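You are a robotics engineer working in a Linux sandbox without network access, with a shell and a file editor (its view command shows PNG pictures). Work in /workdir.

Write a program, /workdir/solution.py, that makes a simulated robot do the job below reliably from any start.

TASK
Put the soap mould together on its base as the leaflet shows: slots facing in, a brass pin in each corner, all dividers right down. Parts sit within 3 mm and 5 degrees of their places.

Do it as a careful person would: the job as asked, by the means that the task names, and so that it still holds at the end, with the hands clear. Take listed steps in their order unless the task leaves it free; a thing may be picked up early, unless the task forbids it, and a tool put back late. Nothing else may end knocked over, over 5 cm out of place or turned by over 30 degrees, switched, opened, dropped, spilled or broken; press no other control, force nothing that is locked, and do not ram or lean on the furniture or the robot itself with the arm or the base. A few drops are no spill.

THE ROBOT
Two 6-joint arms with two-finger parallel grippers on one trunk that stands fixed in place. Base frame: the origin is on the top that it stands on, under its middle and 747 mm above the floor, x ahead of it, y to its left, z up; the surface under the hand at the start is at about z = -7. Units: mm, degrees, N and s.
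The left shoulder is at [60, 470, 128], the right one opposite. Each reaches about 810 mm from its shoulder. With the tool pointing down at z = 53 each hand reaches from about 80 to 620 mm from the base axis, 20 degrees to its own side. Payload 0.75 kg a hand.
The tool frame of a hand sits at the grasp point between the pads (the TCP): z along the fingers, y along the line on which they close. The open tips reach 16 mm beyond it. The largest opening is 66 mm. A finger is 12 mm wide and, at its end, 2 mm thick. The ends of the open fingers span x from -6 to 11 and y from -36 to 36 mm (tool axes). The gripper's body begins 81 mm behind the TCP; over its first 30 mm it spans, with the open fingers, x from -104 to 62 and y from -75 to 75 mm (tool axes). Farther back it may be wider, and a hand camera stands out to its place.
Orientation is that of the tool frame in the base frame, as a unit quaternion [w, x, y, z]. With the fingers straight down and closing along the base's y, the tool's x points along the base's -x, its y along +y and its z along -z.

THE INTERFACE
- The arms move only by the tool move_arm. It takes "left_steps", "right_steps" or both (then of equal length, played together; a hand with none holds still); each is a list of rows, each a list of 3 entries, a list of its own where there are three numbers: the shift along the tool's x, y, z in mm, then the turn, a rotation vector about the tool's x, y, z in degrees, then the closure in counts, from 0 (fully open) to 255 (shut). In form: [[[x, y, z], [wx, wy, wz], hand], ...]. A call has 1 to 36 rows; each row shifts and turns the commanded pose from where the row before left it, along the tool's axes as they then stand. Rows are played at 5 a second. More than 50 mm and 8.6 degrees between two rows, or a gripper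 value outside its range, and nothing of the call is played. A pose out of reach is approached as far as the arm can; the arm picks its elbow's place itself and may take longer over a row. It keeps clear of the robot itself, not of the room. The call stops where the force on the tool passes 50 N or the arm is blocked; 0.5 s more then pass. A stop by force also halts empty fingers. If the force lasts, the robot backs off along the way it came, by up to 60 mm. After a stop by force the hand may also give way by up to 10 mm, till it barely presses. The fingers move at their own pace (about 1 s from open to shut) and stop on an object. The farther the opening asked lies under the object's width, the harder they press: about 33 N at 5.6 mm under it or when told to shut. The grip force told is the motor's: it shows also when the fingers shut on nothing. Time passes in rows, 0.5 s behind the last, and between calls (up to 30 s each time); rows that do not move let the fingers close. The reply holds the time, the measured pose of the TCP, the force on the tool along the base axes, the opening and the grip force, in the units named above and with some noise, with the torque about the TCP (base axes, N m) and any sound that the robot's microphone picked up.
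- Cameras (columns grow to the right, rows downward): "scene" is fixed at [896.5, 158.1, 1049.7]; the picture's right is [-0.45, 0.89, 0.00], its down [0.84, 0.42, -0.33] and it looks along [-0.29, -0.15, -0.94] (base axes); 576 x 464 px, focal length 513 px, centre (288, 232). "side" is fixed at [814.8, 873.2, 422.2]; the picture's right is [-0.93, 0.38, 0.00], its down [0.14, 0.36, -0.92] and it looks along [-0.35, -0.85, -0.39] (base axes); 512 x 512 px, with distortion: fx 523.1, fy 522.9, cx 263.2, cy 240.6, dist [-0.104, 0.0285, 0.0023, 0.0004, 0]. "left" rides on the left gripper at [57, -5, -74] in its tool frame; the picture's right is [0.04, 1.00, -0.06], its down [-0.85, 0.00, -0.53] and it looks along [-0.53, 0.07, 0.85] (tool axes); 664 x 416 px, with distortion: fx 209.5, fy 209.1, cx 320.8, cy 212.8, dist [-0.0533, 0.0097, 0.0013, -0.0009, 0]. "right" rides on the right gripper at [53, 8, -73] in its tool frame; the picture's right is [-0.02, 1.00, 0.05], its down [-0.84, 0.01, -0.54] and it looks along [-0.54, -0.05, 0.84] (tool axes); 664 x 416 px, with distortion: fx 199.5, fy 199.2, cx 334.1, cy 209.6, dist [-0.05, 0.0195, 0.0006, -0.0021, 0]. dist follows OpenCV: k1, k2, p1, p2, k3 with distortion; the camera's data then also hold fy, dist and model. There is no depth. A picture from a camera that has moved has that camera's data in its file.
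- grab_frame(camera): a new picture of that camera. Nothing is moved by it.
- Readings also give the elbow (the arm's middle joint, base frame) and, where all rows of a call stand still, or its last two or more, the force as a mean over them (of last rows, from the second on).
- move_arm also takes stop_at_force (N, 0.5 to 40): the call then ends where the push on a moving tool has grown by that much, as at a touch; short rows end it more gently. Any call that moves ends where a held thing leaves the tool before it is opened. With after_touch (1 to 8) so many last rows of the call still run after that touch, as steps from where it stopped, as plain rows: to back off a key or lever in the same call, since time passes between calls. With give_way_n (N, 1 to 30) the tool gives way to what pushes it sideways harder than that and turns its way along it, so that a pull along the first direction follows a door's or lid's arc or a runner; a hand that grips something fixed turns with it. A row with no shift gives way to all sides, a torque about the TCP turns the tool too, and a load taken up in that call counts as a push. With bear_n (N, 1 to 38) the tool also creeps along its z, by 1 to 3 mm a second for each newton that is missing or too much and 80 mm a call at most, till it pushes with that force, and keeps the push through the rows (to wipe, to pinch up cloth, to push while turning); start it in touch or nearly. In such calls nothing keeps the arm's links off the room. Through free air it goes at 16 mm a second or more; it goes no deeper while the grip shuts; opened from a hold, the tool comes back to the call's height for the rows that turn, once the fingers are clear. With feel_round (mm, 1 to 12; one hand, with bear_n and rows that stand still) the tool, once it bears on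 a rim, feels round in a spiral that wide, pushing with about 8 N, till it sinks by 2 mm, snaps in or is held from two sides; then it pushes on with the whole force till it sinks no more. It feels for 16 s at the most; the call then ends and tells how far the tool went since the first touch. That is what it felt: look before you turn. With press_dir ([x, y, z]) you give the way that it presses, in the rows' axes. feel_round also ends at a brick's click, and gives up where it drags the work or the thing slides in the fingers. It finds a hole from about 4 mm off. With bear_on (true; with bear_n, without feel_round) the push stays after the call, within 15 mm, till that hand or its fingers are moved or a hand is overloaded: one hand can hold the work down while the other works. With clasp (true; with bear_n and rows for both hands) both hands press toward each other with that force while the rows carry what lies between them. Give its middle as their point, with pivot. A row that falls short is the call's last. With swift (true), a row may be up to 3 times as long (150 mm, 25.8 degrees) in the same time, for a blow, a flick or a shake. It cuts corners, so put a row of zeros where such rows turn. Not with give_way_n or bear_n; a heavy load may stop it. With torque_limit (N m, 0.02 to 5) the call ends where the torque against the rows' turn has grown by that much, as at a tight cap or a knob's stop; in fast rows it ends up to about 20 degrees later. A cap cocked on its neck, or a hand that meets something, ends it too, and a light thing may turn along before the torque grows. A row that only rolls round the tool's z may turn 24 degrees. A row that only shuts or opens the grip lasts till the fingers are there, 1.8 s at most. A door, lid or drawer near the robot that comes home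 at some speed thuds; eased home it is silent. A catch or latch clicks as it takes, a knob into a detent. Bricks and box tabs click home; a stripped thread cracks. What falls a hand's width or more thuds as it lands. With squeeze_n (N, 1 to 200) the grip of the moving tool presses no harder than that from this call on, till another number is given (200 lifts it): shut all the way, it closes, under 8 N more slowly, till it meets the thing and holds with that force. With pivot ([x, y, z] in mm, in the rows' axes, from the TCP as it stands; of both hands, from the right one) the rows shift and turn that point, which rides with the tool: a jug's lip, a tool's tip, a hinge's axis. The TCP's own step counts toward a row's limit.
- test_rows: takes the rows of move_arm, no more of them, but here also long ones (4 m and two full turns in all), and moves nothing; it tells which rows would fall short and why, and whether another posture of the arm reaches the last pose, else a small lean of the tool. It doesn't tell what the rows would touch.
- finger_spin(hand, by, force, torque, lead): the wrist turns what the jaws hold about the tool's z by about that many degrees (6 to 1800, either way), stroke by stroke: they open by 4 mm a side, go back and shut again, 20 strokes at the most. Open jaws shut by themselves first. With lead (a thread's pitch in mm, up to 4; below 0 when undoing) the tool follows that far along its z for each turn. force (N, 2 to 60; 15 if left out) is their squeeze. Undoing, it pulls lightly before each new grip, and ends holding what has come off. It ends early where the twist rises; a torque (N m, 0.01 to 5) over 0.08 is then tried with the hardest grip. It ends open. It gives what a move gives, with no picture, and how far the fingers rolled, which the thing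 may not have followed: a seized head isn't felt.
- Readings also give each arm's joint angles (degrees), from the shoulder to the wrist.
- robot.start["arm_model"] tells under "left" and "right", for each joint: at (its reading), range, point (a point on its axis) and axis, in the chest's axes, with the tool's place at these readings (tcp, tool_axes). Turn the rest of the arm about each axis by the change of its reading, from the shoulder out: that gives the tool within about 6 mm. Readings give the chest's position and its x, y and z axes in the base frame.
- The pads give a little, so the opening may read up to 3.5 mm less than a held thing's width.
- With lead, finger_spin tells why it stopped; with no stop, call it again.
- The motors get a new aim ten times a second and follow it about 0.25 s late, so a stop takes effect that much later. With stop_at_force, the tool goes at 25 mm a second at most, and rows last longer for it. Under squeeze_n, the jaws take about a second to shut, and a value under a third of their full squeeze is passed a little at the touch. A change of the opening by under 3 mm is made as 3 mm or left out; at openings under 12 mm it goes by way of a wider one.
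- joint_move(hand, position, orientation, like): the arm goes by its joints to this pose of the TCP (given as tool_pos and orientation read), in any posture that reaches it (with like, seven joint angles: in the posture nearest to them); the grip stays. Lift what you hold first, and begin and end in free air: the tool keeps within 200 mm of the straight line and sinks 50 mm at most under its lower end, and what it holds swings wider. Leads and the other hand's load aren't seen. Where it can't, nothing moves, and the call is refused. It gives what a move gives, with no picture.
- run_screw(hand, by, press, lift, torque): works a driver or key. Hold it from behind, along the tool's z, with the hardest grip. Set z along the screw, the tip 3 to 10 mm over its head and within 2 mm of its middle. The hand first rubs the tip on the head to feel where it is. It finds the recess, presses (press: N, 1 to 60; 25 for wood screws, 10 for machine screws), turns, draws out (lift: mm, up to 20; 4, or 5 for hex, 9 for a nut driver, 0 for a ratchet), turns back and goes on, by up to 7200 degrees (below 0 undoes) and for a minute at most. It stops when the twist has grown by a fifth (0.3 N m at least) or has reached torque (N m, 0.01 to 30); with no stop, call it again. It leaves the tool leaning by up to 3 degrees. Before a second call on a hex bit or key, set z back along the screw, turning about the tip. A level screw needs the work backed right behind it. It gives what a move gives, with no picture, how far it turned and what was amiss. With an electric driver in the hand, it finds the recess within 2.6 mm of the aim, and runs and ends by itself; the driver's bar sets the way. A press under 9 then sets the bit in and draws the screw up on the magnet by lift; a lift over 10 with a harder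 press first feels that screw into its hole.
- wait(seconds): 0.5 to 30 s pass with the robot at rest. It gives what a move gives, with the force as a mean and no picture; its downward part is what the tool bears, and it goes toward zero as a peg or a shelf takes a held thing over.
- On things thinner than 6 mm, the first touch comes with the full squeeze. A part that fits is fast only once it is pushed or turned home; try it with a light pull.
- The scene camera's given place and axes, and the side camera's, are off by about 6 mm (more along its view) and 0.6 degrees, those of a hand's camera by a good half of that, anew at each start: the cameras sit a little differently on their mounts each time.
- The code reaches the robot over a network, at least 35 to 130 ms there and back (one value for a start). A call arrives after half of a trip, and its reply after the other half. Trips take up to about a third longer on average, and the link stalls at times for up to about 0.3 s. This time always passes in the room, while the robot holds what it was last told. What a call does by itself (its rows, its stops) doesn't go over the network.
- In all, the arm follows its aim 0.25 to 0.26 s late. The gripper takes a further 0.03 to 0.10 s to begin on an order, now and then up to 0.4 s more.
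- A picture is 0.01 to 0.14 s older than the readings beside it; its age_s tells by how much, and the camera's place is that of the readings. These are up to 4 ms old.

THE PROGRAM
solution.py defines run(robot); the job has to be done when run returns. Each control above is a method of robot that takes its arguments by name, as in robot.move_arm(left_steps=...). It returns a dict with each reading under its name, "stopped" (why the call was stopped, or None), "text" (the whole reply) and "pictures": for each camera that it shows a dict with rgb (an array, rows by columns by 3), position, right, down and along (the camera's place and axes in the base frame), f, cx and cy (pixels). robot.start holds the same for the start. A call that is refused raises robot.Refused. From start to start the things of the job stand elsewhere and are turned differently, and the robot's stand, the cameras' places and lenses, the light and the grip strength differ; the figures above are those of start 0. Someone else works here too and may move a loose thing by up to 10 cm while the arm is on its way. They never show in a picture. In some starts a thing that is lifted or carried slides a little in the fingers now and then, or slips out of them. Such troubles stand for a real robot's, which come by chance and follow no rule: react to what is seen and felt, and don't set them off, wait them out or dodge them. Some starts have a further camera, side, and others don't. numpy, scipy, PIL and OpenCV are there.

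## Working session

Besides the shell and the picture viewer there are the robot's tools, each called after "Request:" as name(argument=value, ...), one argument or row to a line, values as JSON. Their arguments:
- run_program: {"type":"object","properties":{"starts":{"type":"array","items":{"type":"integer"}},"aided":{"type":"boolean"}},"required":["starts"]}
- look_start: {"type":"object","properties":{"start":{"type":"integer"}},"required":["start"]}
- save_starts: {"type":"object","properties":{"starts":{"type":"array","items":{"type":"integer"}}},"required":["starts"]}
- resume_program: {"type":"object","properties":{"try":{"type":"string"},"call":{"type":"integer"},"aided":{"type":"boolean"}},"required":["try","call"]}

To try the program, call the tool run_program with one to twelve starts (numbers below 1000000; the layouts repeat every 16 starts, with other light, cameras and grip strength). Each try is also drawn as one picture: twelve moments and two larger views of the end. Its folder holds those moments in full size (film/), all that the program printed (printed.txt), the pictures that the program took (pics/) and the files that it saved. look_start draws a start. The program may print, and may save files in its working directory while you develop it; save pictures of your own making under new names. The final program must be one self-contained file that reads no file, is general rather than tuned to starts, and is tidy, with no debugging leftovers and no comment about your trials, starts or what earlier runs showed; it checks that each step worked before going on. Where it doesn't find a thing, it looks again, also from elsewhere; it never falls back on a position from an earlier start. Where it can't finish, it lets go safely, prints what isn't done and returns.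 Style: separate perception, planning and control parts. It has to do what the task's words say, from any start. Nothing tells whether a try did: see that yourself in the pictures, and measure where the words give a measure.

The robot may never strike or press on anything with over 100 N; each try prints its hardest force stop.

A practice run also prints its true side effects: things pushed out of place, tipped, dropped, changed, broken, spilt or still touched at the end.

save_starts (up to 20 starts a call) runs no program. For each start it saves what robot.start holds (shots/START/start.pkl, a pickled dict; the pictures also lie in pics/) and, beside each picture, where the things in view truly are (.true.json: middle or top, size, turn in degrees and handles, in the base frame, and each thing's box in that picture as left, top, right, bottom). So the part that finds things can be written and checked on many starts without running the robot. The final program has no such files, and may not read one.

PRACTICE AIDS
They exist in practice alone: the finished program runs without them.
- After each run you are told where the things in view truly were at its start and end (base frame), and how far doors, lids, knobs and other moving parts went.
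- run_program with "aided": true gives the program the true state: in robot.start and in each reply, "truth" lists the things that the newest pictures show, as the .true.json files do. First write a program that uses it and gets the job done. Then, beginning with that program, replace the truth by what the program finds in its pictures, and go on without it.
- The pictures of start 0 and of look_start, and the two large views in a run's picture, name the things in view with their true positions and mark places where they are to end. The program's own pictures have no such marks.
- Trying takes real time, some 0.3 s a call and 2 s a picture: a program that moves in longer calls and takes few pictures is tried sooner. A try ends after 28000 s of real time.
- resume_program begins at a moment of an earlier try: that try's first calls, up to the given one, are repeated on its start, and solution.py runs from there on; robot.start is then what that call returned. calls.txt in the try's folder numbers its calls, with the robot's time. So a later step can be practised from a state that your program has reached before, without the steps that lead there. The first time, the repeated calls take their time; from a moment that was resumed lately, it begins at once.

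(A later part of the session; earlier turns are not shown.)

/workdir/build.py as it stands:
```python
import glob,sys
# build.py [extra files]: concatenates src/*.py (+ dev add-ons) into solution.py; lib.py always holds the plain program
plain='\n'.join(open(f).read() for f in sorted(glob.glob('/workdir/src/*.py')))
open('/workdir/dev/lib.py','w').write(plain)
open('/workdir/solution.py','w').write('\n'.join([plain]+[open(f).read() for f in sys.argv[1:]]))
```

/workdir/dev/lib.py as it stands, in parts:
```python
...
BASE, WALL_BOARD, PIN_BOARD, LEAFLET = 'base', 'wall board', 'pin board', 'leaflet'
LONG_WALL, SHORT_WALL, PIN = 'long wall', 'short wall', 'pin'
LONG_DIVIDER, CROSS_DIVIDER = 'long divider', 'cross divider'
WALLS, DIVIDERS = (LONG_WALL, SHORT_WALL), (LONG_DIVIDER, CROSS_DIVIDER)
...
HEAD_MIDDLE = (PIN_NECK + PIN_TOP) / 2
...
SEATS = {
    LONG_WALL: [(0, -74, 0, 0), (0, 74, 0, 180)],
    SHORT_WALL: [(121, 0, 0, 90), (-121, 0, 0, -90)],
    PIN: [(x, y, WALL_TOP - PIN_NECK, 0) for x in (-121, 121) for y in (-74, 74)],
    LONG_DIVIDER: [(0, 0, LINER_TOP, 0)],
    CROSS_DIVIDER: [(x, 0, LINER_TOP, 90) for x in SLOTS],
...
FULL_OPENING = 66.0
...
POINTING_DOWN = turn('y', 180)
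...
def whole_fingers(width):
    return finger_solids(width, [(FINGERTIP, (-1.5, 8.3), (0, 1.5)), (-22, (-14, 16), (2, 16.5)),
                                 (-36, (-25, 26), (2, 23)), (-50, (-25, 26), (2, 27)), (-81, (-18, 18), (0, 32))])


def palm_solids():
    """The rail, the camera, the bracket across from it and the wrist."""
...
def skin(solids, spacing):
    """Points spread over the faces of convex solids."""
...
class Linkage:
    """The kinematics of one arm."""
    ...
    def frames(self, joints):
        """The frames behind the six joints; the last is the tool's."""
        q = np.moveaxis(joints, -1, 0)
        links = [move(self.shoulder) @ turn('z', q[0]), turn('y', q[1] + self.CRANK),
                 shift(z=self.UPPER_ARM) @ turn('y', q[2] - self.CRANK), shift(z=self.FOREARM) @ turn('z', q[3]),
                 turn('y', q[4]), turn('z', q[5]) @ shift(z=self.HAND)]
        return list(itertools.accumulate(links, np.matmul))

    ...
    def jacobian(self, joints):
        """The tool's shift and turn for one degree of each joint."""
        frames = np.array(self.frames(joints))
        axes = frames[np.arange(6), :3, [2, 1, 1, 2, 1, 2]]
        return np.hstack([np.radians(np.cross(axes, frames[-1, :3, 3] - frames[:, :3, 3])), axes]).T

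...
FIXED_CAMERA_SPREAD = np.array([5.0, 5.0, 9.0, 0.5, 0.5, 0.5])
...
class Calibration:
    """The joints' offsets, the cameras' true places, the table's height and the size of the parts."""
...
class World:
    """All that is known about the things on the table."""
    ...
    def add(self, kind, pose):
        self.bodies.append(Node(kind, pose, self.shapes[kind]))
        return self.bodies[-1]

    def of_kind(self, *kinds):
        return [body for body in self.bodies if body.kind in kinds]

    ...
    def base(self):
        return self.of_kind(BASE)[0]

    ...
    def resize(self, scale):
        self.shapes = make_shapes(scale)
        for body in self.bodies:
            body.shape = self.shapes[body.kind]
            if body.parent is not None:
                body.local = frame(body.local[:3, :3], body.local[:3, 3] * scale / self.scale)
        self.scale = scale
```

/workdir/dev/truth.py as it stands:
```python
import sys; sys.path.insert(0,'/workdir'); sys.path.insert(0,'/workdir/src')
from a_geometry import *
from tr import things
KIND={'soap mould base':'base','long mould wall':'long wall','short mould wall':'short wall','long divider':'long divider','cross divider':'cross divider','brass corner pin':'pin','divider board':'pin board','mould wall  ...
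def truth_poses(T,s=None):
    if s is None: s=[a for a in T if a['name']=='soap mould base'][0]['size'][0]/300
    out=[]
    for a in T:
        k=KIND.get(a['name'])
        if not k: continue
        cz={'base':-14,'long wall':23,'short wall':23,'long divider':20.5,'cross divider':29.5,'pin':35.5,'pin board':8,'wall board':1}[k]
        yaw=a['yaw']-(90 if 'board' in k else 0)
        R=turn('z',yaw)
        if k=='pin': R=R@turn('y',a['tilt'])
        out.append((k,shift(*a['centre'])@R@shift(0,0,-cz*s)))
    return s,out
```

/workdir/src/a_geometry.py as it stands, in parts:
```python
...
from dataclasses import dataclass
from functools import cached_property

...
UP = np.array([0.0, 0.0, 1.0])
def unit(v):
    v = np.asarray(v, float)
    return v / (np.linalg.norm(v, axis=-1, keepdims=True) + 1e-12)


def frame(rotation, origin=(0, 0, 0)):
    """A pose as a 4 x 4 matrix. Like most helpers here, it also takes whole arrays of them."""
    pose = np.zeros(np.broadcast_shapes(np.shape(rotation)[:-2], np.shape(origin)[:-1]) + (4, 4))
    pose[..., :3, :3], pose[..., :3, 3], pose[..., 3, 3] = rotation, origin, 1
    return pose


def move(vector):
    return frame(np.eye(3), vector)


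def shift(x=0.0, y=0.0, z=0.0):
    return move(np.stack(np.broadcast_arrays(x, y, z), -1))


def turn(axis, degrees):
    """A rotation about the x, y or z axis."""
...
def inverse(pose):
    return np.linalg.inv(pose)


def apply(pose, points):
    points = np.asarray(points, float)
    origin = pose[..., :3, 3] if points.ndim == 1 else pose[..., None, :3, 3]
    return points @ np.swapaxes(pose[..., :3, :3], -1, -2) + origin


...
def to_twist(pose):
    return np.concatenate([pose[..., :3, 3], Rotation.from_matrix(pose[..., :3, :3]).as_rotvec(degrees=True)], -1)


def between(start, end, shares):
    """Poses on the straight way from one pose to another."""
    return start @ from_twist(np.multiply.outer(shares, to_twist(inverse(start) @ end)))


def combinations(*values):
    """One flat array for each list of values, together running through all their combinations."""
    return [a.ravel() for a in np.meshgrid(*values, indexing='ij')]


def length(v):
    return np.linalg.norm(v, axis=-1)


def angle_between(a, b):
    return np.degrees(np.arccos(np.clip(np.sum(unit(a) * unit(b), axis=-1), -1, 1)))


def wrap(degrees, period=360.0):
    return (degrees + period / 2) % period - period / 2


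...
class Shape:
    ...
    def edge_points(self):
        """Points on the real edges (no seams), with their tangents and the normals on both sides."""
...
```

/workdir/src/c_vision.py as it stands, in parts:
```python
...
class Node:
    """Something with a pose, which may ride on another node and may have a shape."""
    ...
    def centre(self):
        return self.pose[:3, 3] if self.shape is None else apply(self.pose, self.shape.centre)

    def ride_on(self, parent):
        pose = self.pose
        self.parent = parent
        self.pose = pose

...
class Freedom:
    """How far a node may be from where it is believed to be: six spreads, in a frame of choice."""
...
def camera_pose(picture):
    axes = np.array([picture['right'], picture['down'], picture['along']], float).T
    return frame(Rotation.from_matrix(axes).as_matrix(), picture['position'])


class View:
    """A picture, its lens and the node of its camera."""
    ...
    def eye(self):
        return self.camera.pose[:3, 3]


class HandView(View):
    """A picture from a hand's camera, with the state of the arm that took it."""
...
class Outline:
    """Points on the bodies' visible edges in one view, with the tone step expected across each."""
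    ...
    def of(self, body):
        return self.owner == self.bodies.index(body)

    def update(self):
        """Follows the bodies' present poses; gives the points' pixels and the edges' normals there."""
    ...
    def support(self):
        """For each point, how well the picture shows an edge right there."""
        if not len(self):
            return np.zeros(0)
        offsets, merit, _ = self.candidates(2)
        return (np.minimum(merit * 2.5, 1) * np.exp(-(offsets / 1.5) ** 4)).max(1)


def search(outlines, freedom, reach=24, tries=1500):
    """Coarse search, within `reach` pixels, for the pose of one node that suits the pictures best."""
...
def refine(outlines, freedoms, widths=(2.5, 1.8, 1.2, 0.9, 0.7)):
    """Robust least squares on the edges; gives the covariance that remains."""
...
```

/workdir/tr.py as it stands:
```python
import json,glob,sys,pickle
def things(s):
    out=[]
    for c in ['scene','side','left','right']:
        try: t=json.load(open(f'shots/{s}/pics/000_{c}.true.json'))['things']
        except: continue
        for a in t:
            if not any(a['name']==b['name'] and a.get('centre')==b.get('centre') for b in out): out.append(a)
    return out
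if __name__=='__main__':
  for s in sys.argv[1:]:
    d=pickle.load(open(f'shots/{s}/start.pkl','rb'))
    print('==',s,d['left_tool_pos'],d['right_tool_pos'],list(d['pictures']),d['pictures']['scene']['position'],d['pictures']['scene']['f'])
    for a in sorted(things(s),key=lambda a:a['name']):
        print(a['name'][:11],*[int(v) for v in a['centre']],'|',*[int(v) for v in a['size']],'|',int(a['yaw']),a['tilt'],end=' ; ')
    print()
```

```bash
cd /workdir && cat > src/h_control.py <<'E'

# ======================================================================================================
# Control
# ======================================================================================================


class Trouble(Exception):
    """A step did not go as planned."""


class Arm:
    """One arm, steered joint by joint so that the joints' sag and friction can be made up for."""

    PLAY = np.array([0.15, 1.02, 0.38, 0.2, 0.2, 0.2])
    SAG = np.array([0.0, 1.25, 0.55, 0.0, 0.0, 0.0])
    STIFFNESS = np.array([2.0, 2.6, 4.5, 1.0, 2.4, 1.0]) * 1000

    def __init__(self, robot, side):
        self.robot, self.side = robot, side
        self.outward = 1 if side == 'left' else -1
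        self.linkage = Linkage(np.add(robot.start['chest position'], (60, 470 * self.outward, 0.2)))
        self.tool = Node('hand', np.eye(4))
        self.offsets, self.load, self.opening = np.zeros(6), None, FULL_OPENING
        self.read(robot.start)
        self.given_mount = self.mount = inverse(self.tool.pose) @ camera_pose(robot.start['pictures'][side])
        self.lead, self.way = -self.SAG, np.zeros(6)
        self.command = self.reading + self.lead
        self.long_moves = 0

    @property
    def joints(self):
        return self.reading + self.offsets

    def read(self, reply):
        rotation = Rotation.from_quat(np.roll(reply[f'{self.side}_orientation'], -1)).as_matrix()
        pose = frame(rotation, reply[f'{self.side}_tool_pos'])
        told = np.delete(reply[f'{self.side}_joint angles'], 2) * np.where([1, 0, 0, 1, 0, 1], -self.outward, 1)
        rough = self.linkage.tool(told)
        miss = np.r_[pose[:3, 3] - rough[:3, 3], to_twist(pose @ inverse(rough))[3:]]
        system = np.vstack([self.linkage.jacobian(told), 1.5 * np.eye(6)])
        self.reading = told + np.linalg.lstsq(system, np.r_[miss, np.zeros(6)], rcond=None)[0]
        self.width = reply[f'{self.side}_width']
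        self.tool.pose = self.linkage.tool(self.joints)

    def calibrate(self, offsets, mount):
        self.offsets, self.mount = offsets, mount
        self.tool.pose = self.linkage.tool(self.joints)

    def play(self, commands, **options):
        """Sends joint commands as rows of tool steps."""
        closure = round(255 * (1 - self.opening / FULL_OPENING))
        rows = []
        for start, end in itertools.pairwise([self.command, *commands]):
            for count in itertools.count(2):
                poses = self.linkage.tool(np.linspace(start, end, count))
                steps = to_twist(inverse(poses[:-1]) @ poses[1:])
                if length(steps[:, :3]).max() < 49 and length(steps[:, 3:]).max() < 8.4:
                    break
            rows += [[step[:3], step[3:], closure] for step in steps.tolist()]
        self.command = commands[-1]
        for first in range(0, len(rows), 36):
            reply = self.robot.move_arm(**{f'{self.side}_steps': rows[first:first + 36]}, **options)
            self.read(reply)
            if reply['stopped']:
                self.command, self.long_moves = self.reading + self.lead, 0
                raise Trouble(f'the {self.side} arm stopped: {reply["stopped"]}')

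    def follow(self, path, free=True):
        """Runs along joint angles, one set a row. In free air, it learns from where the joints end up."""
        targets = np.vstack([self.joints, path]) - self.offsets
        commands, driven = [self.command], np.zeros(6, bool)
        reached = targets[0]
        for target in targets[1:]:
            going = np.abs(target - reached) > 0.015
            way = np.where(going, np.sign(target - reached), self.way)
            if len(commands) == 1 and (way != self.way).any():
                commands.append(np.where(way != self.way, reached + self.lead + 0.8 * way * self.PLAY, self.command))
            self.way, driven, reached = way, driven | going, np.where(going, target, reached)
            commands.append(np.where(going, target + self.lead + way * self.PLAY, commands[-1]))
        self.play(commands[1:])
        if free:
            lead = self.command - self.reading - self.way * self.PLAY
            self.lead = np.where(driven, np.clip(lead, -self.SAG - 2, -self.SAG + 2), self.lead)

    def travel(self, corners):
        """A long move through joint postures. The drift of the command is reckoned out afterwards."""
        path = []
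        for start, end in itertools.pairwise([self.joints, *corners]):
            step = to_twist(inverse(self.linkage.tool(start)) @ self.linkage.tool(end))
            rows = max(length(step[:3]) / 32, length(step[3:]) / 6.5, np.abs(end - start).max() / 7.5)
            path += list(np.linspace(start, end, int(rows + 1.95))[1:])
        if path:
            before = path[-2] if len(path) > 1 else self.joints
            self.follow(path[:-1] + [before + share * (path[-1] - before) for share in (0.6, 0.9, 1)])
        if len(path) > 3:
            self.long_moves += 1
            drift = (self.lead + self.SAG) / min(self.long_moves, 12)
            self.command, self.lead = self.command - drift, self.lead - drift

    def slide(self, pose, pace=10.0, free=True):
        """A straight move of so many mm a row, ending gently."""
        step = to_twist(inverse(self.tool.pose) @ pose)
        rows = int(max(length(step[:3]), 3 * length(step[3:])) / pace) + 1
        shares = np.r_[np.arange(1, rows), rows - 0.25, rows] / rows
        self.follow(self.linkage.joints(between(self.tool.pose, pose, shares)), free)

    def miss(self, pose):
        step = to_twist(inverse(self.tool.pose) @ pose)
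        return max(length(step[:3]), 2 * length(step[3:]))

    def settle(self, pose, tolerance=0.4):
        """Goes to a pose in free air and corrects until it is there."""
        for _ in range(5):
            if self.miss(pose) < tolerance:
                break
            self.slide(pose)

    def press(self, forces):
        """Bears on what the tool touches with one force after the other, a row each, and relaxes."""
        torques = np.degrees(np.asarray(forces, float) @ self.linkage.jacobian(self.joints)[:3])
        friction = np.clip(4 * torques / self.STIFFNESS, -self.PLAY, self.PLAY)
        self.play(list(self.reading + self.lead + friction + torques / self.STIFFNESS))
        self.relax()

    def relax(self):
        self.way = np.zeros(6)
        self.play([self.reading + self.lead])

    def grip(self, opening, squeeze=200):
        rows = 2 + int(abs(opening - self.width) / 13)
        self.opening = opening
        self.play([self.command] * rows, squeeze_n=squeeze)
E
cat > src/g_planning.py <<'E'

# ======================================================================================================
# Planning
# ======================================================================================================

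JOINT_RANGE = np.array([(-150, 150), (-90, 64), (33, 165), (-165, 165), (13, 120), (-168, 168)])
LIFT = 66.0


def strain(joints):
    """Zero for an easy posture, rising toward the joints' limits and infinite beyond them."""
    room = np.minimum(joints - JOINT_RANGE[:, 0], JOINT_RANGE[:, 1] - joints)
    return np.where((room < 0).any(-1), np.inf, (np.clip(1 - room / 12, 0, 1) ** 2).sum(-1))


def reach(arm, tools, lift=LIFT):
    """The strain of working at these tool poses and of rising straight from them."""
    low, high = arm.linkage.joints(tools), arm.linkage.joints(shift(z=lift) @ tools)
    return np.where(np.abs(high - low).max(-1) < 50, (strain(low) + strain(high)) / 2, np.inf)


@cache
def hand_points(width):
    """Points on a hand: dense ones on the fingers, sparse ones on the rest."""
    fingers = whole_fingers(width)
    fine, coarse = skin(fingers, 3.0), skin(fingers, 7.0)
    return np.vstack([fine[fine[:, 2] > -14], coarse[coarse[:, 2] <= -14]]), skin(palm_solids(), 16.0)


def arm_points(arm, joints):
    """Points under and beside the forearm and the upper arm."""
    places = np.stack([f[..., :3, 3] for f in arm.linkage.frames(joints)[1:4]], -2)
    line = np.concatenate(np.linspace(places[..., :2, :], places[..., 1:, :], 12)[3:], -2)
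    return np.concatenate([line + (x, y, -35) for x, y in ((0, 0), (35, 0), (-35, 0), (0, 35), (0, -35))], -2)


class Terrain:
    """How high the obstacles reach over each square millimetre of the table."""

    CORNER, SIZE = np.array([-50, -800]), np.array([950, 1600])

    def __init__(self, table, bodies):
        self.table = table
        self.maps = {0: np.full(self.SIZE[::-1], table, np.float32)}
        solids = [apply(body.pose, corners) for body in bodies for corners in body.shape.solids]
        for corners in sorted(solids, key=lambda c: c[:, 2].max()):
            outline = cv2.convexHull(((corners[:, :2] - self.CORNER) * 16).astype(np.int32))
            cv2.fillConvexPoly(self.maps[0], outline, float(corners[:, 2].max()), shift=4)

    def headroom(self, points, margin):
        """The least height of each set of points over the obstacles within a margin of them."""
        if margin not in self.maps:
            disc = cv2.getStructuringElement(cv2.MORPH_ELLIPSE, (2 * margin + 1, 2 * margin + 1))
            self.maps[margin] = cv2.dilate(self.maps[0], disc)
        cells = np.clip(points[..., :2] - self.CORNER + 0.5, 0, self.SIZE - 1).astype(int)
        return (points[..., 2] - self.maps[margin][cells[..., 1], cells[..., 0]]).min(-1)

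    def crowding(self, tools, width):
        """Zero where a hand has room to come down to a pose, more where it is tight, infinite where not."""
        fingers, palm = (apply(tools, points) for points in hand_points(round(width)))
        blocked = (self.headroom(fingers, 1) < 0) | (self.headroom(palm, 7) < 4)
        tight = 0.8 * (self.headroom(fingers, 4) < 0) + 0.5 * (self.headroom(palm, 15) < 12)
        return np.where(blocked, np.inf, tight)


def surroundings(world, *ignored):
    return Terrain(world.table, [body for body in world.bodies if body not in ignored])


def swept_points(arm, joints):
    """Points on the arm, its hand and what it holds."""
    points = [p[::3] for p in hand_points(FULL_OPENING)] + [hand_points(0)[0][::9]]
    if arm.load is not None:
        points.append(apply(arm.load.local, arm.load.shape.edge_points[0][::8]))
    return np.concatenate([apply(arm.linkage.tool(joints), np.vstack(points)), arm_points(arm, joints)], -2)


def raised(arm, joints, level):
    """The posture with hand and load above a level, drawn in as far as the arm's length requires."""
    tool = shift(z=max(0, level - swept_points(arm, joints)[:, 2].min())) @ arm.linkage.tool(joints)
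    wrist = arm.linkage.wrist(tool)
    excess = max(0, length(wrist[:2]) - np.sqrt(max(595 ** 2 - wrist[2] ** 2, 0)))
    found = arm.linkage.joints(shift(*(-excess * unit(wrist[:2]))) @ tool)
    return np.clip(joints + np.clip(wrap(found - joints), -50, 50), *JOINT_RANGE.T)


def route(arm, goal, terrain):
    """Postures that lead over all obstacles to a tool pose."""
    start, end = arm.joints, arm.linkage.joints(goal)
    best, most = None, -np.inf
    for level in (0, 120, 160, 200, 250, 310):
        a, b = (raised(arm, joints, terrain.table + level) for joints in (start, end))
        shares = np.linspace(0, 1, 40)
        room = terrain.headroom(swept_points(arm, a + np.outer(shares, b - a)), 15).min()
        if room > most + 3:
            best, most = [a, b, end], room
        if room > min(25, 5 + np.abs(end - start).max()):
            break
    return best


def parked(arm):
    return move(arm.linkage.shoulder) @ turn('z', 35 * arm.outward) @ shift(260, 0, 70) @ POINTING_DOWN


def viewpoints(arm, target, distance, terrain, slants=(0, 15, 30, 42)):
    """Tool poses, well clear of everything, whose camera sees a target above the fingertips."""
    slant, bearing, roll = combinations(slants, np.arange(0, 360, 30), np.arange(0, 360, 30))
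    cameras = (move(target) @ turn('z', bearing) @ turn('y', slant) @ shift(z=distance) @ turn('z', roll)
               @ POINTING_DOWN @ turn('x', -22))
    tools = cameras @ inverse(arm.mount)
    joints = arm.linkage.joints(tools)
    easy = strain(joints) < 0.6
    tools, joints = tools[easy], joints[easy]
    return tools[terrain.headroom(swept_points(arm, joints), 30) > 30]


def varied(arm, tools, count):
    """So many of these poses, with postures as unlike as can be, in a short tour."""
    postures = arm.linkage.joints(tools) * (2, 2, 1.5, 1, 1.5, 0.5)
    chosen = [int(length(postures - np.median(postures, 0)).argmin())] if len(tools) else []
    while len(chosen) < min(count, len(tools)):
        chosen.append(int(length(postures[:, None] - postures[chosen]).min(1).argmax()))
    return list(tools[sorted(chosen, key=lambda k: postures[k, 5] * np.sign(1e-3 - arm.joints[5]))])


PAD = np.array([3.4, 0.0, 8.5])


def pinch(x, z, lean, flip):
    """The tool's pose in a part's frame, with the pads on its two faces at x and z."""
    return shift(x, 0, z) @ turn('y', lean) @ turn('z', flip) @ POINTING_DOWN @ move(-PAD)
E
sed -i 's/^from functools import cached_property/from functools import cache, cached_property/' src/a_geometry.py
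cat > dev/z_probe.py <<'E'
import sys,pickle,time; sys.path.insert(0,'/workdir/dev')
from truth import truth_poses
np.set_printoptions(precision=2,suppress=True,linewidth=200)
LOG=open('log.txt','w')
def log(*a): print(*a,file=LOG,flush=True)
def draw(o,name,sc=2):
    v=o.view; im=cv2.resize(v.rgb[...,::-1].astype(np.uint8),None,fx=sc,fy=sc,interpolation=cv2.INTER_CUBIC)
    if len(o):
        sp=o.support(); px,_=o.update()
        for p,s in zip(px,sp): cv2.circle(im,tuple(((p+.5)*sc*16-8).astype(int).tolist()),16,(0,255,0) if s>.5 else (255,0,255),-1,cv2.LINE_AA,4)
    cv2.imwrite(name,im)
def run(robot):
    arms=[Arm(robot,s) for s in('left','right')]; L,R=arms; w=World(); n=[0]; last={}
    for a in arms: a.travel([a.linkage.joints(parked(a))])
    r=robot.grab_frame(camera='scene'); s,B=truth_poses(r['truth']); w.resize(s)
    for k,P in B:
        if k=='pin' and P[2,2]<.95: continue
        w.add(k,P@shift(z=-2*s*(k=='base')))
    w.table=w.base.pose[2,3]-32*s
    for b in w.of_kind(*SEATS): b.ride_on(w.of_kind(PIN_BOARD if b.kind in(PIN,CROSS_DIVIDER) else WALL_BOARD)[0])
    lf=[a for a in r['truth'] if 'leaflet' in a['name']][0]; w.add(LEAFLET,shift(*lf['centre'][:2],w.table)@turn('z',lf['yaw'])@shift(0,-96,0))
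    p=r['pictures']['scene']; fv=[View(p,Node('c',camera_pose(p)))]; views=[]
    def look(a):
        r=robot.grab_frame(camera=a.side); last['t']=r['truth']; return HandView(r['pictures'][a.side],a)
    ter=surroundings(w)
    for a,k in zip(arms,(PIN_BOARD,WALL_BOARD)):
        for tgt,d,c in((w.of_kind(k)[0].centre,250,3),(w.base.centre,230,6)):
            for i,T in enumerate(varied(a,viewpoints(a,tgt,d,ter),c)):
                a.opening=(66,66,20)[i%3]; a.travel(route(a,T,ter)); views.append(look(a)); log('view',a.joints,'miss',round(a.miss(T),1),'lead',a.lead)
        a.travel(route(a,parked(a),ter))
    c=Calibration(w,arms,fv,views); log('cal',c.run(),c.values)
    for b in w.of_kind(*WALLS):
        sc=[]
        for f in(0,1):
            os_=[Outline(v,w.bodies,[b]) for v in views[9:12]]; refine(os_,[Freedom(b,[2,2,.3,.2,.2,1])]); sc.append(np.mean(np.concatenate([o.support() for o in os_]))); b.pose=b.pose@turn('z',180)
        log('slots',sc)
        if sc[1]>sc[0]: b.pose=b.pose@turn('z',180)
    for i,v in enumerate(fv+views): draw(Outline(v,w.bodies),f'cal{i:02d}.jpg',1)
    def fit(a,tag,*fs):
        v=look(a); fs=[Freedom(b,sp,ax) for b,sp,ax in fs]
        refine([Outline(v,w.bodies,spacing=3)],fs,(5,3.5,2.5)); o=Outline(v,w.bodies,spacing=3); cov=refine([o],fs); sp=o.support(); n[0]+=1; draw(o,f'o{n[0]:02d}_{tag}.jpg')
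        for i,f in enumerate(fs): log('  fit',n[0],tag,f.node.kind,f.twist,'sd',np.sqrt(np.diag(cov))[6*i:6*i+6],'sup',sp[o.of(f.node)].mean().round(2),o.of(f.node).sum())
    def truth(): return [(t['name'],t['centre'],t['yaw'],t['tilt']) for t in last['t'] if length(np.array(t['centre'][:2])-w.base.centre[:2])<170]
    BS=[3,3,.7,.15,.15,1]
    def drag(a):
        u,fl,le=combinations(np.arange(-60,61,20),(0,180),(0,)); s=w.scale
        G=np.concatenate([turn('z',k*90)@shift(0,(88.5,135.5)[k%2]*s,0)@pinch(u,7,le,fl) for k in range(4)]); T=w.base.pose@G
        cost=reach(a,T,30)+np.abs(np.cross(unit(w.base.centre-a.linkage.shoulder),T[:,:3,3]-w.base.centre)[:,2])/20+np.abs(a.linkage.joints(T)[:,5])/500; g=G[cost.argmin()]; log('drag cost',cost.min())
        if not np.isfinite(cost.min()): return
        a.opening=22; a.travel(route(a,shift(z=30)@w.base.pose@g,surroundings(w))); fit(a,'rim',(w.base,BS,None)); T=w.base.pose@g
        a.settle(shift(z=10)@T); a.slide(T,4,False); log(' down',a.tool.pose[:3,3]-T[:3,3]); a.press([(0,0,-2)]*3); log(' pressed',a.tool.pose[:3,3]-T[:3,3]); a.grip(0); log(' width',a.width,a.tool.pose[:3,3]-T[:3,3]); fit(a,'rimgrip',(w.base,BS,None))
        d=np.r_[unit((a.linkage.shoulder-w.base.centre)[:2]*[1,.3])*40,0]; T0=a.tool.pose; a.slide(move(d)@T0,5,False); log(' dragged',d,a.tool.pose[:3,3]-T0[:3,3],a.width); a.relax(); w.base.pose=move((a.tool.pose[:3,3]-T0[:3,3])*[1,1,0])@w.base.pose; a.grip(22); a.slide(shift(z=50)@a.tool.pose)
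        v=look(a); f=Freedom(w.base,[10,10,.5,.1,.1,5]); search([Outline(v,w.bodies)],f,48); log(' search',f.twist); fit(a,'dragged',(w.base,BS,None)); log(truth())
    def put(a,kind,seat):
        s=w.scale; S=shift(*np.array(seat[:3])*s)@turn('z',seat[3])
        spots={LONG_WALL:[(0,28),(45,28),(-45,28)],SHORT_WALL:[(13,29),(-13,29),(40,29),(-40,29)],LONG_DIVIDER:[(0,27),(45,27),(-45,27)],CROSS_DIVIDER:[(0,49),(38,30),(-38,30)],PIN:[(0,HEAD_MIDDLE)]}[kind]
        k,le,fl=combinations(range(len(spots)),np.arange(-50,51,10),(0,180)); u,h=(np.array(spots)*s)[k].T; G=pinch(u,h,le,fl); cam=angle_between((G@a.mount)[:,:3,2],-UP)
        gc=(le/45)**2+(u/45)**2+((cam/60)**2 if kind!=PIN else 3*(cam<20)); V=turn('z',np.arange(0,360,30) if kind==PIN else [0,180] if kind in DIVIDERS else [0])
        th={PIN:18.2}.get(kind,16 if kind in WALLS else 4)*s; best=None
        for b in w.of_kind(kind):
            if b.parent is w.base: continue
            ter=surroundings(w,b); Tp=b.pose@V[:,None]@G; Tq=w.base.pose@S@V[:,None]@G
            cp=reach(a,Tp)+ter.crowding(Tp,th+16); cq=reach(a,Tq)+ter.crowding(Tq,th+10); tot=cp.min(0)+cq.min(0)+gc; g=tot.argmin()
            if best is None or tot[g]<best[0]: best=(tot[g],b,g,V[cp[:,g].argmin()],V[cq[:,g].argmin()],ter)
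        if best is None or not np.isfinite(best[0]): log('SKIP',kind,seat); return
        c,b,g,Vp,Vq,ter=best; b.pose=b.pose@Vp; S=S@Vq; log('PUT',kind,seat,'cost',round(c,2),u[g],le[g],fl[g],cam[g]); g=G[g]
        a.opening=th+16; a.travel(route(a,shift(z=45)@b.pose@g,ter)); fit(a,'pre',(b.parent,BS,None),(b,[2,2,.3,1,1 if kind==PIN else .2,1],None))
        T=b.pose@g; a.settle(shift(z=28)@T,.6); a.slide(T,8); a.settle(T,.8); log(' at grasp',to_twist(inverse(T)@a.tool.pose)); a.grip(0); log(' width',a.width,th,to_twist(inverse(T)@a.tool.pose))
        b.ride_on(a.tool); a.load=b; held=lambda:(b,[1.5,.7,1.5,1,2,1],a.tool.pose@move(PAD)); fit(a,'grip',held())
        a.slide(shift(z=LIFT)@a.tool.pose); fit(a,'lift',held()); log(' inhand',to_twist(b.local@g))
        goal=lambda z:w.base.pose@S@shift(0,-1.0*(kind in WALLS),z)@inverse(b.local)
        a.travel(route(a,goal(LIFT),ter)); fit(a,'over',(w.base,BS,None),held())
        entry={LONG_WALL:7.3,SHORT_WALL:22.5,PIN:57.3}.get(kind,41)*s
        rel=lambda:to_twist(inverse(w.base.pose@S)@b.pose)
        a.settle(goal(LIFT)); a.slide(goal(entry+5)); a.settle(goal(entry+3)); fit(a,'hover',(w.base,BS,None),held()); a.settle(goal(entry+2),.3); log(' hover',rel(),entry)
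        for z in np.r_[np.arange(entry-4,2,-8),0]:
            a.slide(goal(z),3,False); log('  z',round(z,1),rel(),a.width)
            if rel()[2]>z+5: break
        fit(a,'down',(w.base,BS,None),held()); log(' down',rel())
        a.press([(0,0,-f) for f in(2,4,6,6)]); log(' pressed',rel()); fit(a,'pressed',(w.base,BS,None),held()); log(' pressed',rel())
        a.grip(th+10); b.ride_on(w.base); a.load=None; a.slide(shift(z=50)@a.tool.pose); fit(a,'after',(w.base,BS,None),(b,[1.5,1.5,2,2,2,1],None)); log(' after',rel(),truth())
    drag(R)
    for a,kind in((R,LONG_WALL),(R,SHORT_WALL),(R,LONG_DIVIDER),(L,PIN),(L,CROSS_DIVIDER)):
        for seat in SEATS[kind]:
            try: put(a,kind,seat)
            except Trouble as e: log('TROUBLE',e); return
        if kind in(LONG_DIVIDER,CROSS_DIVIDER): a.travel(route(a,parked(a),surroundings(w)))
E
python build.py dev/z_probe.py; python tr.py 0 1 2 3 4 5 22 7 8 9 10 11 12 13 30 15 | grep -o "soap mould  [0-9 -]*| [23][0-9][0-9] [0-9 ]*| [0-9-]*" | cat -n
```

```text
     1	soap mould  542 -18 15 | 322 215 43 | 31
     2	soap mould  540 11 18 | 288 192 38 | 99
     3	soap mould  494 -83 21 | 321 214 43 | -103
     4	soap mould  499 31 10 | 283 188 38 | 158
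     5	soap mould  459 -43 12 | 311 208 42 | 109
     6	soap mould  487 46 15 | 293 196 39 | 7
     7	soap mould  507 -58 13 | 303 202 40 | 60
     8	soap mould  526 68 18 | 297 198 40 | -159
     9	soap mould  508 128 16 | 283 189 38 | 156
    10	soap mould  448 0 15 | 288 192 38 | 87
    11	soap mould  500 -178 17 | 285 190 38 | -111
    12	soap mould  495 -72 18 | 285 190 38 | 0
    13	soap mould  511 98 15 | 315 210 42 | 3
    14	soap mould  511 -71 16 | 310 207 41 | -23
    15	soap mould  463 3 11 | 285 190 38 | 0
    16	soap mould  492 89 11 | 310 207 41 | -179
```

Request:
run_program(
  starts=[9,30,4,3],
  aided=true,
)

```text
start 9: the program crashed; ended at 9 s after 3 calls; force stops 0; side effects: none; picture: runs/009_start9/film.png
truly, at the start (base frame, mm): soap mould base middle [448.0, 0.0, 15.0], turned 87.0 degrees; long mould wall middle [435.0, -391.0, 29.0], turned -7.0 degrees; short mould wall middle [442.0, -253.0, 29.0], turned -6.0 degrees; long mould wall middle [432.0, -344.0, 29.0], turned -6.0 degrees; short mould wall middle [447.0, -207.0, 29.0], turned -6.0 degrees; long divider middle [437.0, -304.0, 27.0], turned -13.0 degrees; cross divider middle [417.0, 338.0, 35.0], turned -102.0 degrees; brass corner pin middle [701.0, 209.0, 2.0], turned -9.0 degrees; cross divider middle [453.0, 326.0, 35.0], turned -114.0 degrees; brass corner pin middle [601.0, 244.0, 41.0], turned 34.0 degrees; cross divider middle [509.0, 293.0, 35.0], turned 75.0 degrees; brass corner pin middle [587.0, 290.0, 13.0], turned 169.0 degrees; cross divider middle [549.0, 283.0, 35.0], turned 75.0 degrees; brass corner pin middle [624.0, 337.0, 41.0], turned 75.0 degrees; soap mould leaflet middle [187.0, -29.0, 128.0], turned 86.0 degrees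; divider board middle [519.0, 291.0, 15.0], turned 75.0 degrees
truly, at the end (base frame, mm): soap mould base middle [448.0, 0.0, 15.0], turned 87.0 degrees; long mould wall middle [435.0, -391.0, 29.0], turned -7.0 degrees; short mould wall middle [442.0, -253.0, 29.0], turned -6.0 degrees; long mould wall middle [432.0, -344.0, 29.0], turned -6.0 degrees; short mould wall middle [447.0, -207.0, 29.0], turned -6.0 degrees; long divider middle [437.0, -304.0, 27.0], turned -13.0 degrees; cross divider middle [417.0, 338.0, 35.0], turned -102.0 degrees; brass corner pin middle [701.0, 209.0, 2.0], turned -9.0 degrees; cross divider middle [453.0, 326.0, 35.0], turned -114.0 degrees; brass corner pin middle [601.0, 244.0, 41.0], turned 34.0 degrees; cross divider middle [509.0, 293.0, 35.0], turned 75.0 degrees; brass corner pin middle [587.0, 290.0, 13.0], turned 169.0 degrees; cross divider middle [549.0, 283.0, 35.0], turned 75.0 degrees; brass corner pin middle [624.0, 337.0, 41.0], turned 75.0 degrees; mould wall board middle [437.0, -298.0, 8.0], turned 84.0 degrees
Traceback (most recent call last):
  File "solution.py", line 1160, in run
    for b in w.of_kind(*SEATS): b.ride_on(w.of_kind(PIN_BOARD if b.kind in(PIN,CROSS_DIVIDER) else WALL_BOARD)[0])
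                                          ~~~~~~~~~~~~~~~~~~~~~~~~~~~~~~~~~~~~~~~~~~~~~~~~~~~~~~~~~~~~~~~~~~~~^^^
IndexError: list index out of range

start 30: the program crashed; ended at 9 s after 3 calls; force stops 0; side effects: none; picture: runs/009_start30/film.png
truly, at the start (base frame, mm): soap mould base middle [463.0, 3.0, 11.0], turned 0.0 degrees; long mould wall middle [664.0, -344.0, 25.0], turned 46.0 degrees; short mould wall middle [566.0, -248.0, 25.0], turned 46.0 degrees; long mould wall middle [631.0, -312.0, 25.0], turned 46.0 degrees; short mould wall middle [533.0, -217.0, 25.0], turned 46.0 degrees; long divider middle [599.0, -280.0, 23.0], turned 46.0 degrees; cross divider middle [216.0, 156.0, 31.0], turned -51.0 degrees; brass corner pin middle [397.0, 200.0, 37.0], turned 127.0 degrees; cross divider middle [246.0, 163.0, 31.0], turned -54.0 degrees; brass corner pin middle [368.0, 238.0, 37.0], turned 127.0 degrees; cross divider middle [274.0, 197.0, 31.0], turned -53.0 degrees; brass corner pin middle [340.0, 276.0, 37.0], turned 127.0 degrees; cross divider middle [302.0, 212.0, 31.0], turned -55.0 degrees; brass corner pin middle [312.0, 314.0, 37.0], turned 127.0 degrees; divider board middle [282.0, 203.0, 11.0], turned 127.0 degrees; soap mould leaflet middle [250.0, -297.0, 124.0], turned 126.0 degrees
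truly, at the end (base frame, mm): soap mould base middle [463.0, 3.0, 11.0], turned 0.0 degrees; long mould wall middle [664.0, -344.0, 25.0], turned 46.0 degrees; short mould wall middle [566.0, -248.0, 25.0], turned 46.0 degrees; long mould wall middle [631.0, -312.0, 25.0], turned 46.0 degrees; short mould wall middle [533.0, -217.0, 25.0], turned 46.0 degrees; long divider middle [599.0, -280.0, 23.0], turned 46.0 degrees; cross divider middle [216.0, 156.0, 31.0], turned -51.0 degrees; brass corner pin middle [397.0, 200.0, 37.0], turned 127.0 degrees; cross divider middle [246.0, 163.0, 31.0], turned -54.0 degrees; brass corner pin middle [368.0, 238.0, 37.0], turned 127.0 degrees; cross divider middle [274.0, 197.0, 31.0], turned -53.0 degrees; brass corner pin middle [340.0, 276.0, 37.0], turned 127.0 degrees; cross divider middle [302.0, 212.0, 31.0], turned -55.0 degrees; brass corner pin middle [312.0, 314.0, 37.0], turned 127.0 degrees; soap mould leaflet middle [250.0, -297.0, 124.0], turned 126.0 degrees
Traceback (most recent call last):
  File "solution.py", line 1160, in run
    for b in w.of_kind(*SEATS): b.ride_on(w.of_kind(PIN_BOARD if b.kind in(PIN,CROSS_DIVIDER) else WALL_BOARD)[0])
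                                          ~~~~~~~~~~~~~~~~~~~~~~~~~~~~~~~~~~~~~~~~~~~~~~~~~~~~~~~~~~~~~~~~~~~~^^^
IndexError: list index out of range

start 4: the program crashed; ended at 9 s after 3 calls; force stops 0; side effects: none; picture: runs/009_start4/film.png
truly, at the start (base frame, mm): soap mould base middle [459.0, -43.0, 12.0], turned 109.0 degrees; long mould wall middle [441.0, -492.0, 27.0], turned -12.0 degrees; short mould wall middle [482.0, -348.0, 27.0], turned -12.0 degrees; long mould wall middle [452.0, -444.0, 27.0], turned -12.0 degrees; short mould wall middle [483.0, -298.0, 27.0], turned -12.0 degrees; long divider middle [453.0, -388.0, 25.0], turned -4.0 degrees; cross divider middle [372.0, 270.0, 34.0], turned -90.0 degrees; brass corner pin middle [687.0, 162.0, -4.0], turned 97.0 degrees; cross divider middle [448.0, 237.0, 34.0], turned 82.0 degrees; brass corner pin middle [588.0, 223.0, 40.0], turned 39.0 degrees; cross divider middle [480.0, 256.0, 34.0], turned -93.0 degrees; brass corner pin middle [589.0, 277.0, 40.0], turned 87.0 degrees; cross divider middle [533.0, 249.0, 34.0], turned -86.0 degrees; brass corner pin middle [556.0, 357.0, 5.0], turned 42.0 degrees; soap mould leaflet middle [164.0, -91.0, 123.0], turned 85.0 degrees; divider board middle [490.0, 255.0, 12.0], turned 87.0 degrees
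truly, at the end (base frame, mm): soap mould base middle [459.0, -43.0, 12.0], turned 109.0 degrees; long mould wall middle [441.0, -492.0, 27.0], turned -12.0 degrees; short mould wall middle [482.0, -348.0, 27.0], turned -12.0 degrees; long mould wall middle [452.0, -444.0, 27.0], turned -12.0 degrees; short mould wall middle [483.0, -298.0, 27.0], turned -12.0 degrees; long divider middle [453.0, -388.0, 25.0], turned -4.0 degrees; cross divider middle [372.0, 270.0, 34.0], turned -90.0 degrees; brass corner pin middle [687.0, 162.0, -4.0], turned 97.0 degrees; cross divider middle [448.0, 237.0, 34.0], turned 82.0 degrees; brass corner pin middle [588.0, 223.0, 40.0], turned 39.0 degrees; cross divider middle [480.0, 256.0, 34.0], turned -93.0 degrees; brass corner pin middle [589.0, 277.0, 40.0], turned 87.0 degrees; cross divider middle [533.0, 249.0, 34.0], turned -86.0 degrees; brass corner pin middle [556.0, 357.0, 5.0], turned 42.0 degrees; mould wall board middle [462.0, -395.0, 4.0], turned 78.0 degrees
Traceback (most recent call last):
  File "solution.py", line 1160, in run
    for b in w.of_kind(*SEATS): b.ride_on(w.of_kind(PIN_BOARD if b.kind in(PIN,CROSS_DIVIDER) else WALL_BOARD)[0])
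                                          ~~~~~~~~~~~~~~~~~~~~~~~~~~~~~~~~~~~~~~~~~~~~~~~~~~~~~~~~~~~~~~~~~~~~^^^
IndexError: list index out of range

start 3: the program crashed; ended at 6 s after 3 calls; force stops 0; side effects: none; picture: runs/009_start3/film.png
truly, at the start (base frame, mm): soap mould base middle [499.0, 31.0, 10.0], turned 158.0 degrees; long mould wall middle [496.0, -335.0, 24.0], turned -5.0 degrees; short mould wall middle [507.0, -200.0, 24.0], turned -5.0 degrees; long mould wall middle [500.0, -290.0, 24.0], turned -5.0 degrees; short mould wall middle [511.0, -154.0, 24.0], turned -5.0 degrees; long divider middle [504.0, -245.0, 22.0], turned -5.0 degrees; cross divider middle [331.0, 296.0, 31.0], turned 120.0 degrees; brass corner pin middle [581.0, 269.0, -3.0], turned 53.0 degrees; cross divider middle [370.0, 313.0, 31.0], turned 100.0 degrees; brass corner pin middle [513.0, 316.0, 36.0], turned 82.0 degrees; cross divider middle [411.0, 320.0, 31.0], turned -80.0 degrees; brass corner pin middle [504.0, 362.0, 36.0], turned 100.0 degrees; cross divider middle [441.0, 319.0, 31.0], turned -78.0 degrees; brass corner pin middle [496.0, 406.0, 36.0], turned 46.0 degrees; divider board middle [421.0, 322.0, 10.0], turned 100.0 degrees
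truly, at the end (base frame, mm): soap mould base middle [499.0, 31.0, 10.0], turned 158.0 degrees; long mould wall middle [496.0, -335.0, 24.0], turned -5.0 degrees; short mould wall middle [507.0, -200.0, 24.0], turned -5.0 degrees; long mould wall middle [500.0, -290.0, 24.0], turned -5.0 degrees; short mould wall middle [511.0, -154.0, 24.0], turned -5.0 degrees; long divider middle [504.0, -245.0, 22.0], turned -5.0 degrees; cross divider middle [331.0, 296.0, 31.0], turned 120.0 degrees; brass corner pin middle [581.0, 269.0, -3.0], turned 53.0 degrees; cross divider middle [370.0, 313.0, 31.0], turned 100.0 degrees; brass corner pin middle [513.0, 316.0, 36.0], turned 82.0 degrees; cross divider middle [411.0, 320.0, 31.0], turned -80.0 degrees; brass corner pin middle [504.0, 362.0, 36.0], turned 100.0 degrees; cross divider middle [441.0, 319.0, 31.0], turned -78.0 degrees; brass corner pin middle [496.0, 406.0, 36.0], turned 46.0 degrees; divider board middle [421.0, 322.0, 10.0], turned 100.0 degrees
Traceback (most recent call last):
  File "solution.py", line 1160, in run
    for b in w.of_kind(*SEATS): b.ride_on(w.of_kind(PIN_BOARD if b.kind in(PIN,CROSS_DIVIDER) else WALL_BOARD)[0])
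                                          ~~~~~~~~~~~~~~~~~~~~~~~~~~~~~~~~~~~~~~~~~~~~~~~~~~~~~~~~~~~~~~~~~~~~^^^
IndexError: list index out of range
```

```bash
cd /workdir && python - <<'E'
s=open('dev/z_probe.py').read()
s=s.replace("""    for b in w.of_kind(*SEATS): b.ride_on""","""    if not w.of_kind(WALL_BOARD):
        W=w.of_kind(*WALLS); b=w.add(WALL_BOARD,frame(W[0].pose[:3,:3],np.mean([x.pose[:3,3] for x in W],0))); p=r['pictures']['scene']; v=View(p,Node('c',camera_pose(p)))
        f=Freedom(v.camera,FIXED_CAMERA_SPREAD); o=Outline(v,w.bodies); search([o],f,16); refine([o],[f]); f=Freedom(b,[6,6,.1,.01,.01,2]); o=Outline(v,w.bodies); search([o],f,10); refine([o],[f])
    for b in w.of_kind(*SEATS): b.ride_on""")
s=s.replace("lf=[a for a in r['truth'] if 'leaflet' in a['name']][0]; w.add","for lf in [a for a in r['truth'] if 'leaflet' in a['name']]: w.add")
open('dev/z_probe.py','w').write(s)
E
python build.py dev/z_probe.py
```

```text
(no output)
```

Request:
run_program(
  starts=[9,4,3],
  aided=true,
)

```text
start 9: the program crashed; ended at 9 s after 3 calls; force stops 0; side effects: none; picture: runs/010_start9/film.png
truly, at the start (base frame, mm): soap mould base middle [448.0, 0.0, 15.0], turned 87.0 degrees; long mould wall middle [435.0, -391.0, 29.0], turned -7.0 degrees; short mould wall middle [442.0, -253.0, 29.0], turned -6.0 degrees; long mould wall middle [432.0, -344.0, 29.0], turned -6.0 degrees; short mould wall middle [447.0, -207.0, 29.0], turned -6.0 degrees; long divider middle [437.0, -304.0, 27.0], turned -13.0 degrees; cross divider middle [417.0, 338.0, 35.0], turned -102.0 degrees; brass corner pin middle [701.0, 209.0, 2.0], turned -9.0 degrees; cross divider middle [453.0, 326.0, 35.0], turned -114.0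 degrees; brass corner pin middle [601.0, 244.0, 41.0], turned 34.0 degrees; cross divider middle [509.0, 293.0, 35.0], turned 75.0 degrees; brass corner pin middle [587.0, 290.0, 13.0], turned 169.0 degrees; cross divider middle [549.0, 283.0, 35.0], turned 75.0 degrees; brass corner pin middle [624.0, 337.0, 41.0], turned 75.0 degrees; soap mould leaflet middle [187.0, -29.0, 128.0], turned 86.0 degrees; divider board middle [519.0, 291.0, 15.0], turned 75.0 degrees
truly, at the end (base frame, mm): soap mould base middle [448.0, 0.0, 15.0], turned 87.0 degrees; long mould wall middle [435.0, -391.0, 29.0], turned -7.0 degrees; short mould wall middle [442.0, -253.0, 29.0], turned -6.0 degrees; long mould wall middle [432.0, -344.0, 29.0], turned -6.0 degrees; short mould wall middle [447.0, -207.0, 29.0], turned -6.0 degrees; long divider middle [437.0, -304.0, 27.0], turned -13.0 degrees; cross divider middle [417.0, 338.0, 35.0], turned -102.0 degrees; brass corner pin middle [701.0, 209.0, 2.0], turned -9.0 degrees; cross divider middle [453.0, 326.0, 35.0], turned -114.0 degrees; brass corner pin middle [601.0, 244.0, 41.0], turned 34.0 degrees; cross divider middle [509.0, 293.0, 35.0], turned 75.0 degrees; brass corner pin middle [587.0, 290.0, 13.0], turned 169.0 degrees; cross divider middle [549.0, 283.0, 35.0], turned 75.0 degrees; brass corner pin middle [624.0, 337.0, 41.0], turned 75.0 degrees; mould wall board middle [437.0, -298.0, 8.0], turned 84.0 degrees
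Traceback (most recent call last):
  File "solution.py", line 1163, in run
    for b in w.of_kind(*SEATS): b.ride_on(w.of_kind(PIN_BOARD if b.kind in(PIN,CROSS_DIVIDER) else WALL_BOARD)[0])
                                          ~~~~~~~~~~~~~~~~~~~~~~~~~~~~~~~~~~~~~~~~~~~~~~~~~~~~~~~~~~~~~~~~~~~~^^^
IndexError: list index out of range

start 4: the program crashed; ended at 9 s after 3 calls; force stops 0; side effects: none; picture: runs/010_start4/film.png
truly, at the start (base frame, mm): soap mould base middle [459.0, -43.0, 12.0], turned 109.0 degrees; long mould wall middle [441.0, -492.0, 27.0], turned -12.0 degrees; short mould wall middle [482.0, -348.0, 27.0], turned -12.0 degrees; long mould wall middle [452.0, -444.0, 27.0], turned -12.0 degrees; short mould wall middle [483.0, -298.0, 27.0], turned -12.0 degrees; long divider middle [453.0, -388.0, 25.0], turned -4.0 degrees; cross divider middle [372.0, 270.0, 34.0], turned -90.0 degrees; brass corner pin middle [687.0, 162.0, -4.0], turned 97.0 degrees; cross divider middle [448.0, 237.0, 34.0], turned 82.0 degrees; brass corner pin middle [588.0, 223.0, 40.0], turned 39.0 degrees; cross divider middle [480.0, 256.0, 34.0], turned -93.0 degrees; brass corner pin middle [589.0, 277.0, 40.0], turned 87.0 degrees; cross divider middle [533.0, 249.0, 34.0], turned -86.0 degrees; brass corner pin middle [556.0, 357.0, 5.0], turned 42.0 degrees; soap mould leaflet middle [164.0, -91.0, 123.0], turned 85.0 degrees; divider board middle [490.0, 255.0, 12.0], turned 87.0 degrees
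truly, at the end (base frame, mm): soap mould base middle [459.0, -43.0, 12.0], turned 109.0 degrees; long mould wall middle [441.0, -492.0, 27.0], turned -12.0 degrees; short mould wall middle [482.0, -348.0, 27.0], turned -12.0 degrees; long mould wall middle [452.0, -444.0, 27.0], turned -12.0 degrees; short mould wall middle [483.0, -298.0, 27.0], turned -12.0 degrees; long divider middle [453.0, -388.0, 25.0], turned -4.0 degrees; cross divider middle [372.0, 270.0, 34.0], turned -90.0 degrees; brass corner pin middle [687.0, 162.0, -4.0], turned 97.0 degrees; cross divider middle [448.0, 237.0, 34.0], turned 82.0 degrees; brass corner pin middle [588.0, 223.0, 40.0], turned 39.0 degrees; cross divider middle [480.0, 256.0, 34.0], turned -93.0 degrees; brass corner pin middle [589.0, 277.0, 40.0], turned 87.0 degrees; cross divider middle [533.0, 249.0, 34.0], turned -86.0 degrees; brass corner pin middle [556.0, 357.0, 5.0], turned 42.0 degrees; mould wall board middle [462.0, -395.0, 4.0], turned 78.0 degrees
Traceback (most recent call last):
  File "solution.py", line 1163, in run
    for b in w.of_kind(*SEATS): b.ride_on(w.of_kind(PIN_BOARD if b.kind in(PIN,CROSS_DIVIDER) else WALL_BOARD)[0])
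                                          ~~~~~~~~~~~~~~~~~~~~~~~~~~~~~~~~~~~~~~~~~~~~~~~~~~~~~~~~~~~~~~~~~~~~^^^
IndexError: list index out of range

start 3: the program ran to its end; ended at 527 s after 333 calls; force stops 0; side effects: none; picture: runs/010_start3/film.png
truly, at the start (base frame, mm): soap mould base middle [499.0, 31.0, 10.0], turned 158.0 degrees; long mould wall middle [496.0, -335.0, 24.0], turned -5.0 degrees; short mould wall middle [507.0, -200.0, 24.0], turned -5.0 degrees; long mould wall middle [500.0, -290.0, 24.0], turned -5.0 degrees; short mould wall middle [511.0, -154.0, 24.0], turned -5.0 degrees; long divider middle [504.0, -245.0, 22.0], turned -5.0 degrees; cross divider middle [331.0, 296.0, 31.0], turned 120.0 degrees; brass corner pin middle [581.0, 269.0, -3.0], turned 53.0 degrees; cross divider middle [370.0, 313.0, 31.0], turned 100.0 degrees; brass corner pin middle [513.0, 316.0, 36.0], turned 82.0 degrees; cross divider middle [411.0, 320.0, 31.0], turned -80.0 degrees; brass corner pin middle [504.0, 362.0, 36.0], turned 100.0 degrees; cross divider middle [441.0, 319.0, 31.0], turned -78.0 degrees; brass corner pin middle [496.0, 406.0, 36.0], turned 46.0 degrees; divider board middle [421.0, 322.0, 10.0], turned 100.0 degrees
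truly, at the end (base frame, mm): soap mould base middle [473.0, 11.0, 10.0], turned 157.0 degrees; long mould wall middle [446.0, -54.0, 44.0], turned -23.0 degrees; short mould wall middle [371.0, 59.0, 54.0], turned -113.0 degrees; long mould wall middle [500.0, -290.0, 24.0], turned -5.0 degrees; short mould wall middle [625.0, -60.0, -1.0], turned 64.0 degrees; long divider middle [504.0, -245.0, 22.0], turned -5.0 degrees; cross divider middle [454.0, 20.0, 55.0], turned 67.0 degrees; brass corner pin middle [581.0, 269.0, -3.0], turned 53.0 degrees; cross divider middle [411.0, 38.0, 55.0], turned -110.0 degrees; brass corner pin middle [490.0, 235.0, 4.0], turned 117.0 degrees; cross divider middle [411.0, 320.0, 31.0], turned -80.0 degrees; brass corner pin middle [504.0, 362.0, 36.0], turned 100.0 degrees; cross divider middle [441.0, 319.0, 31.0], turned -78.0 degrees; brass corner pin middle [496.0, 406.0, 36.0], turned 46.0 degrees; divider board middle [421.0, 322.0, 10.0], turned 100.0 degrees
```

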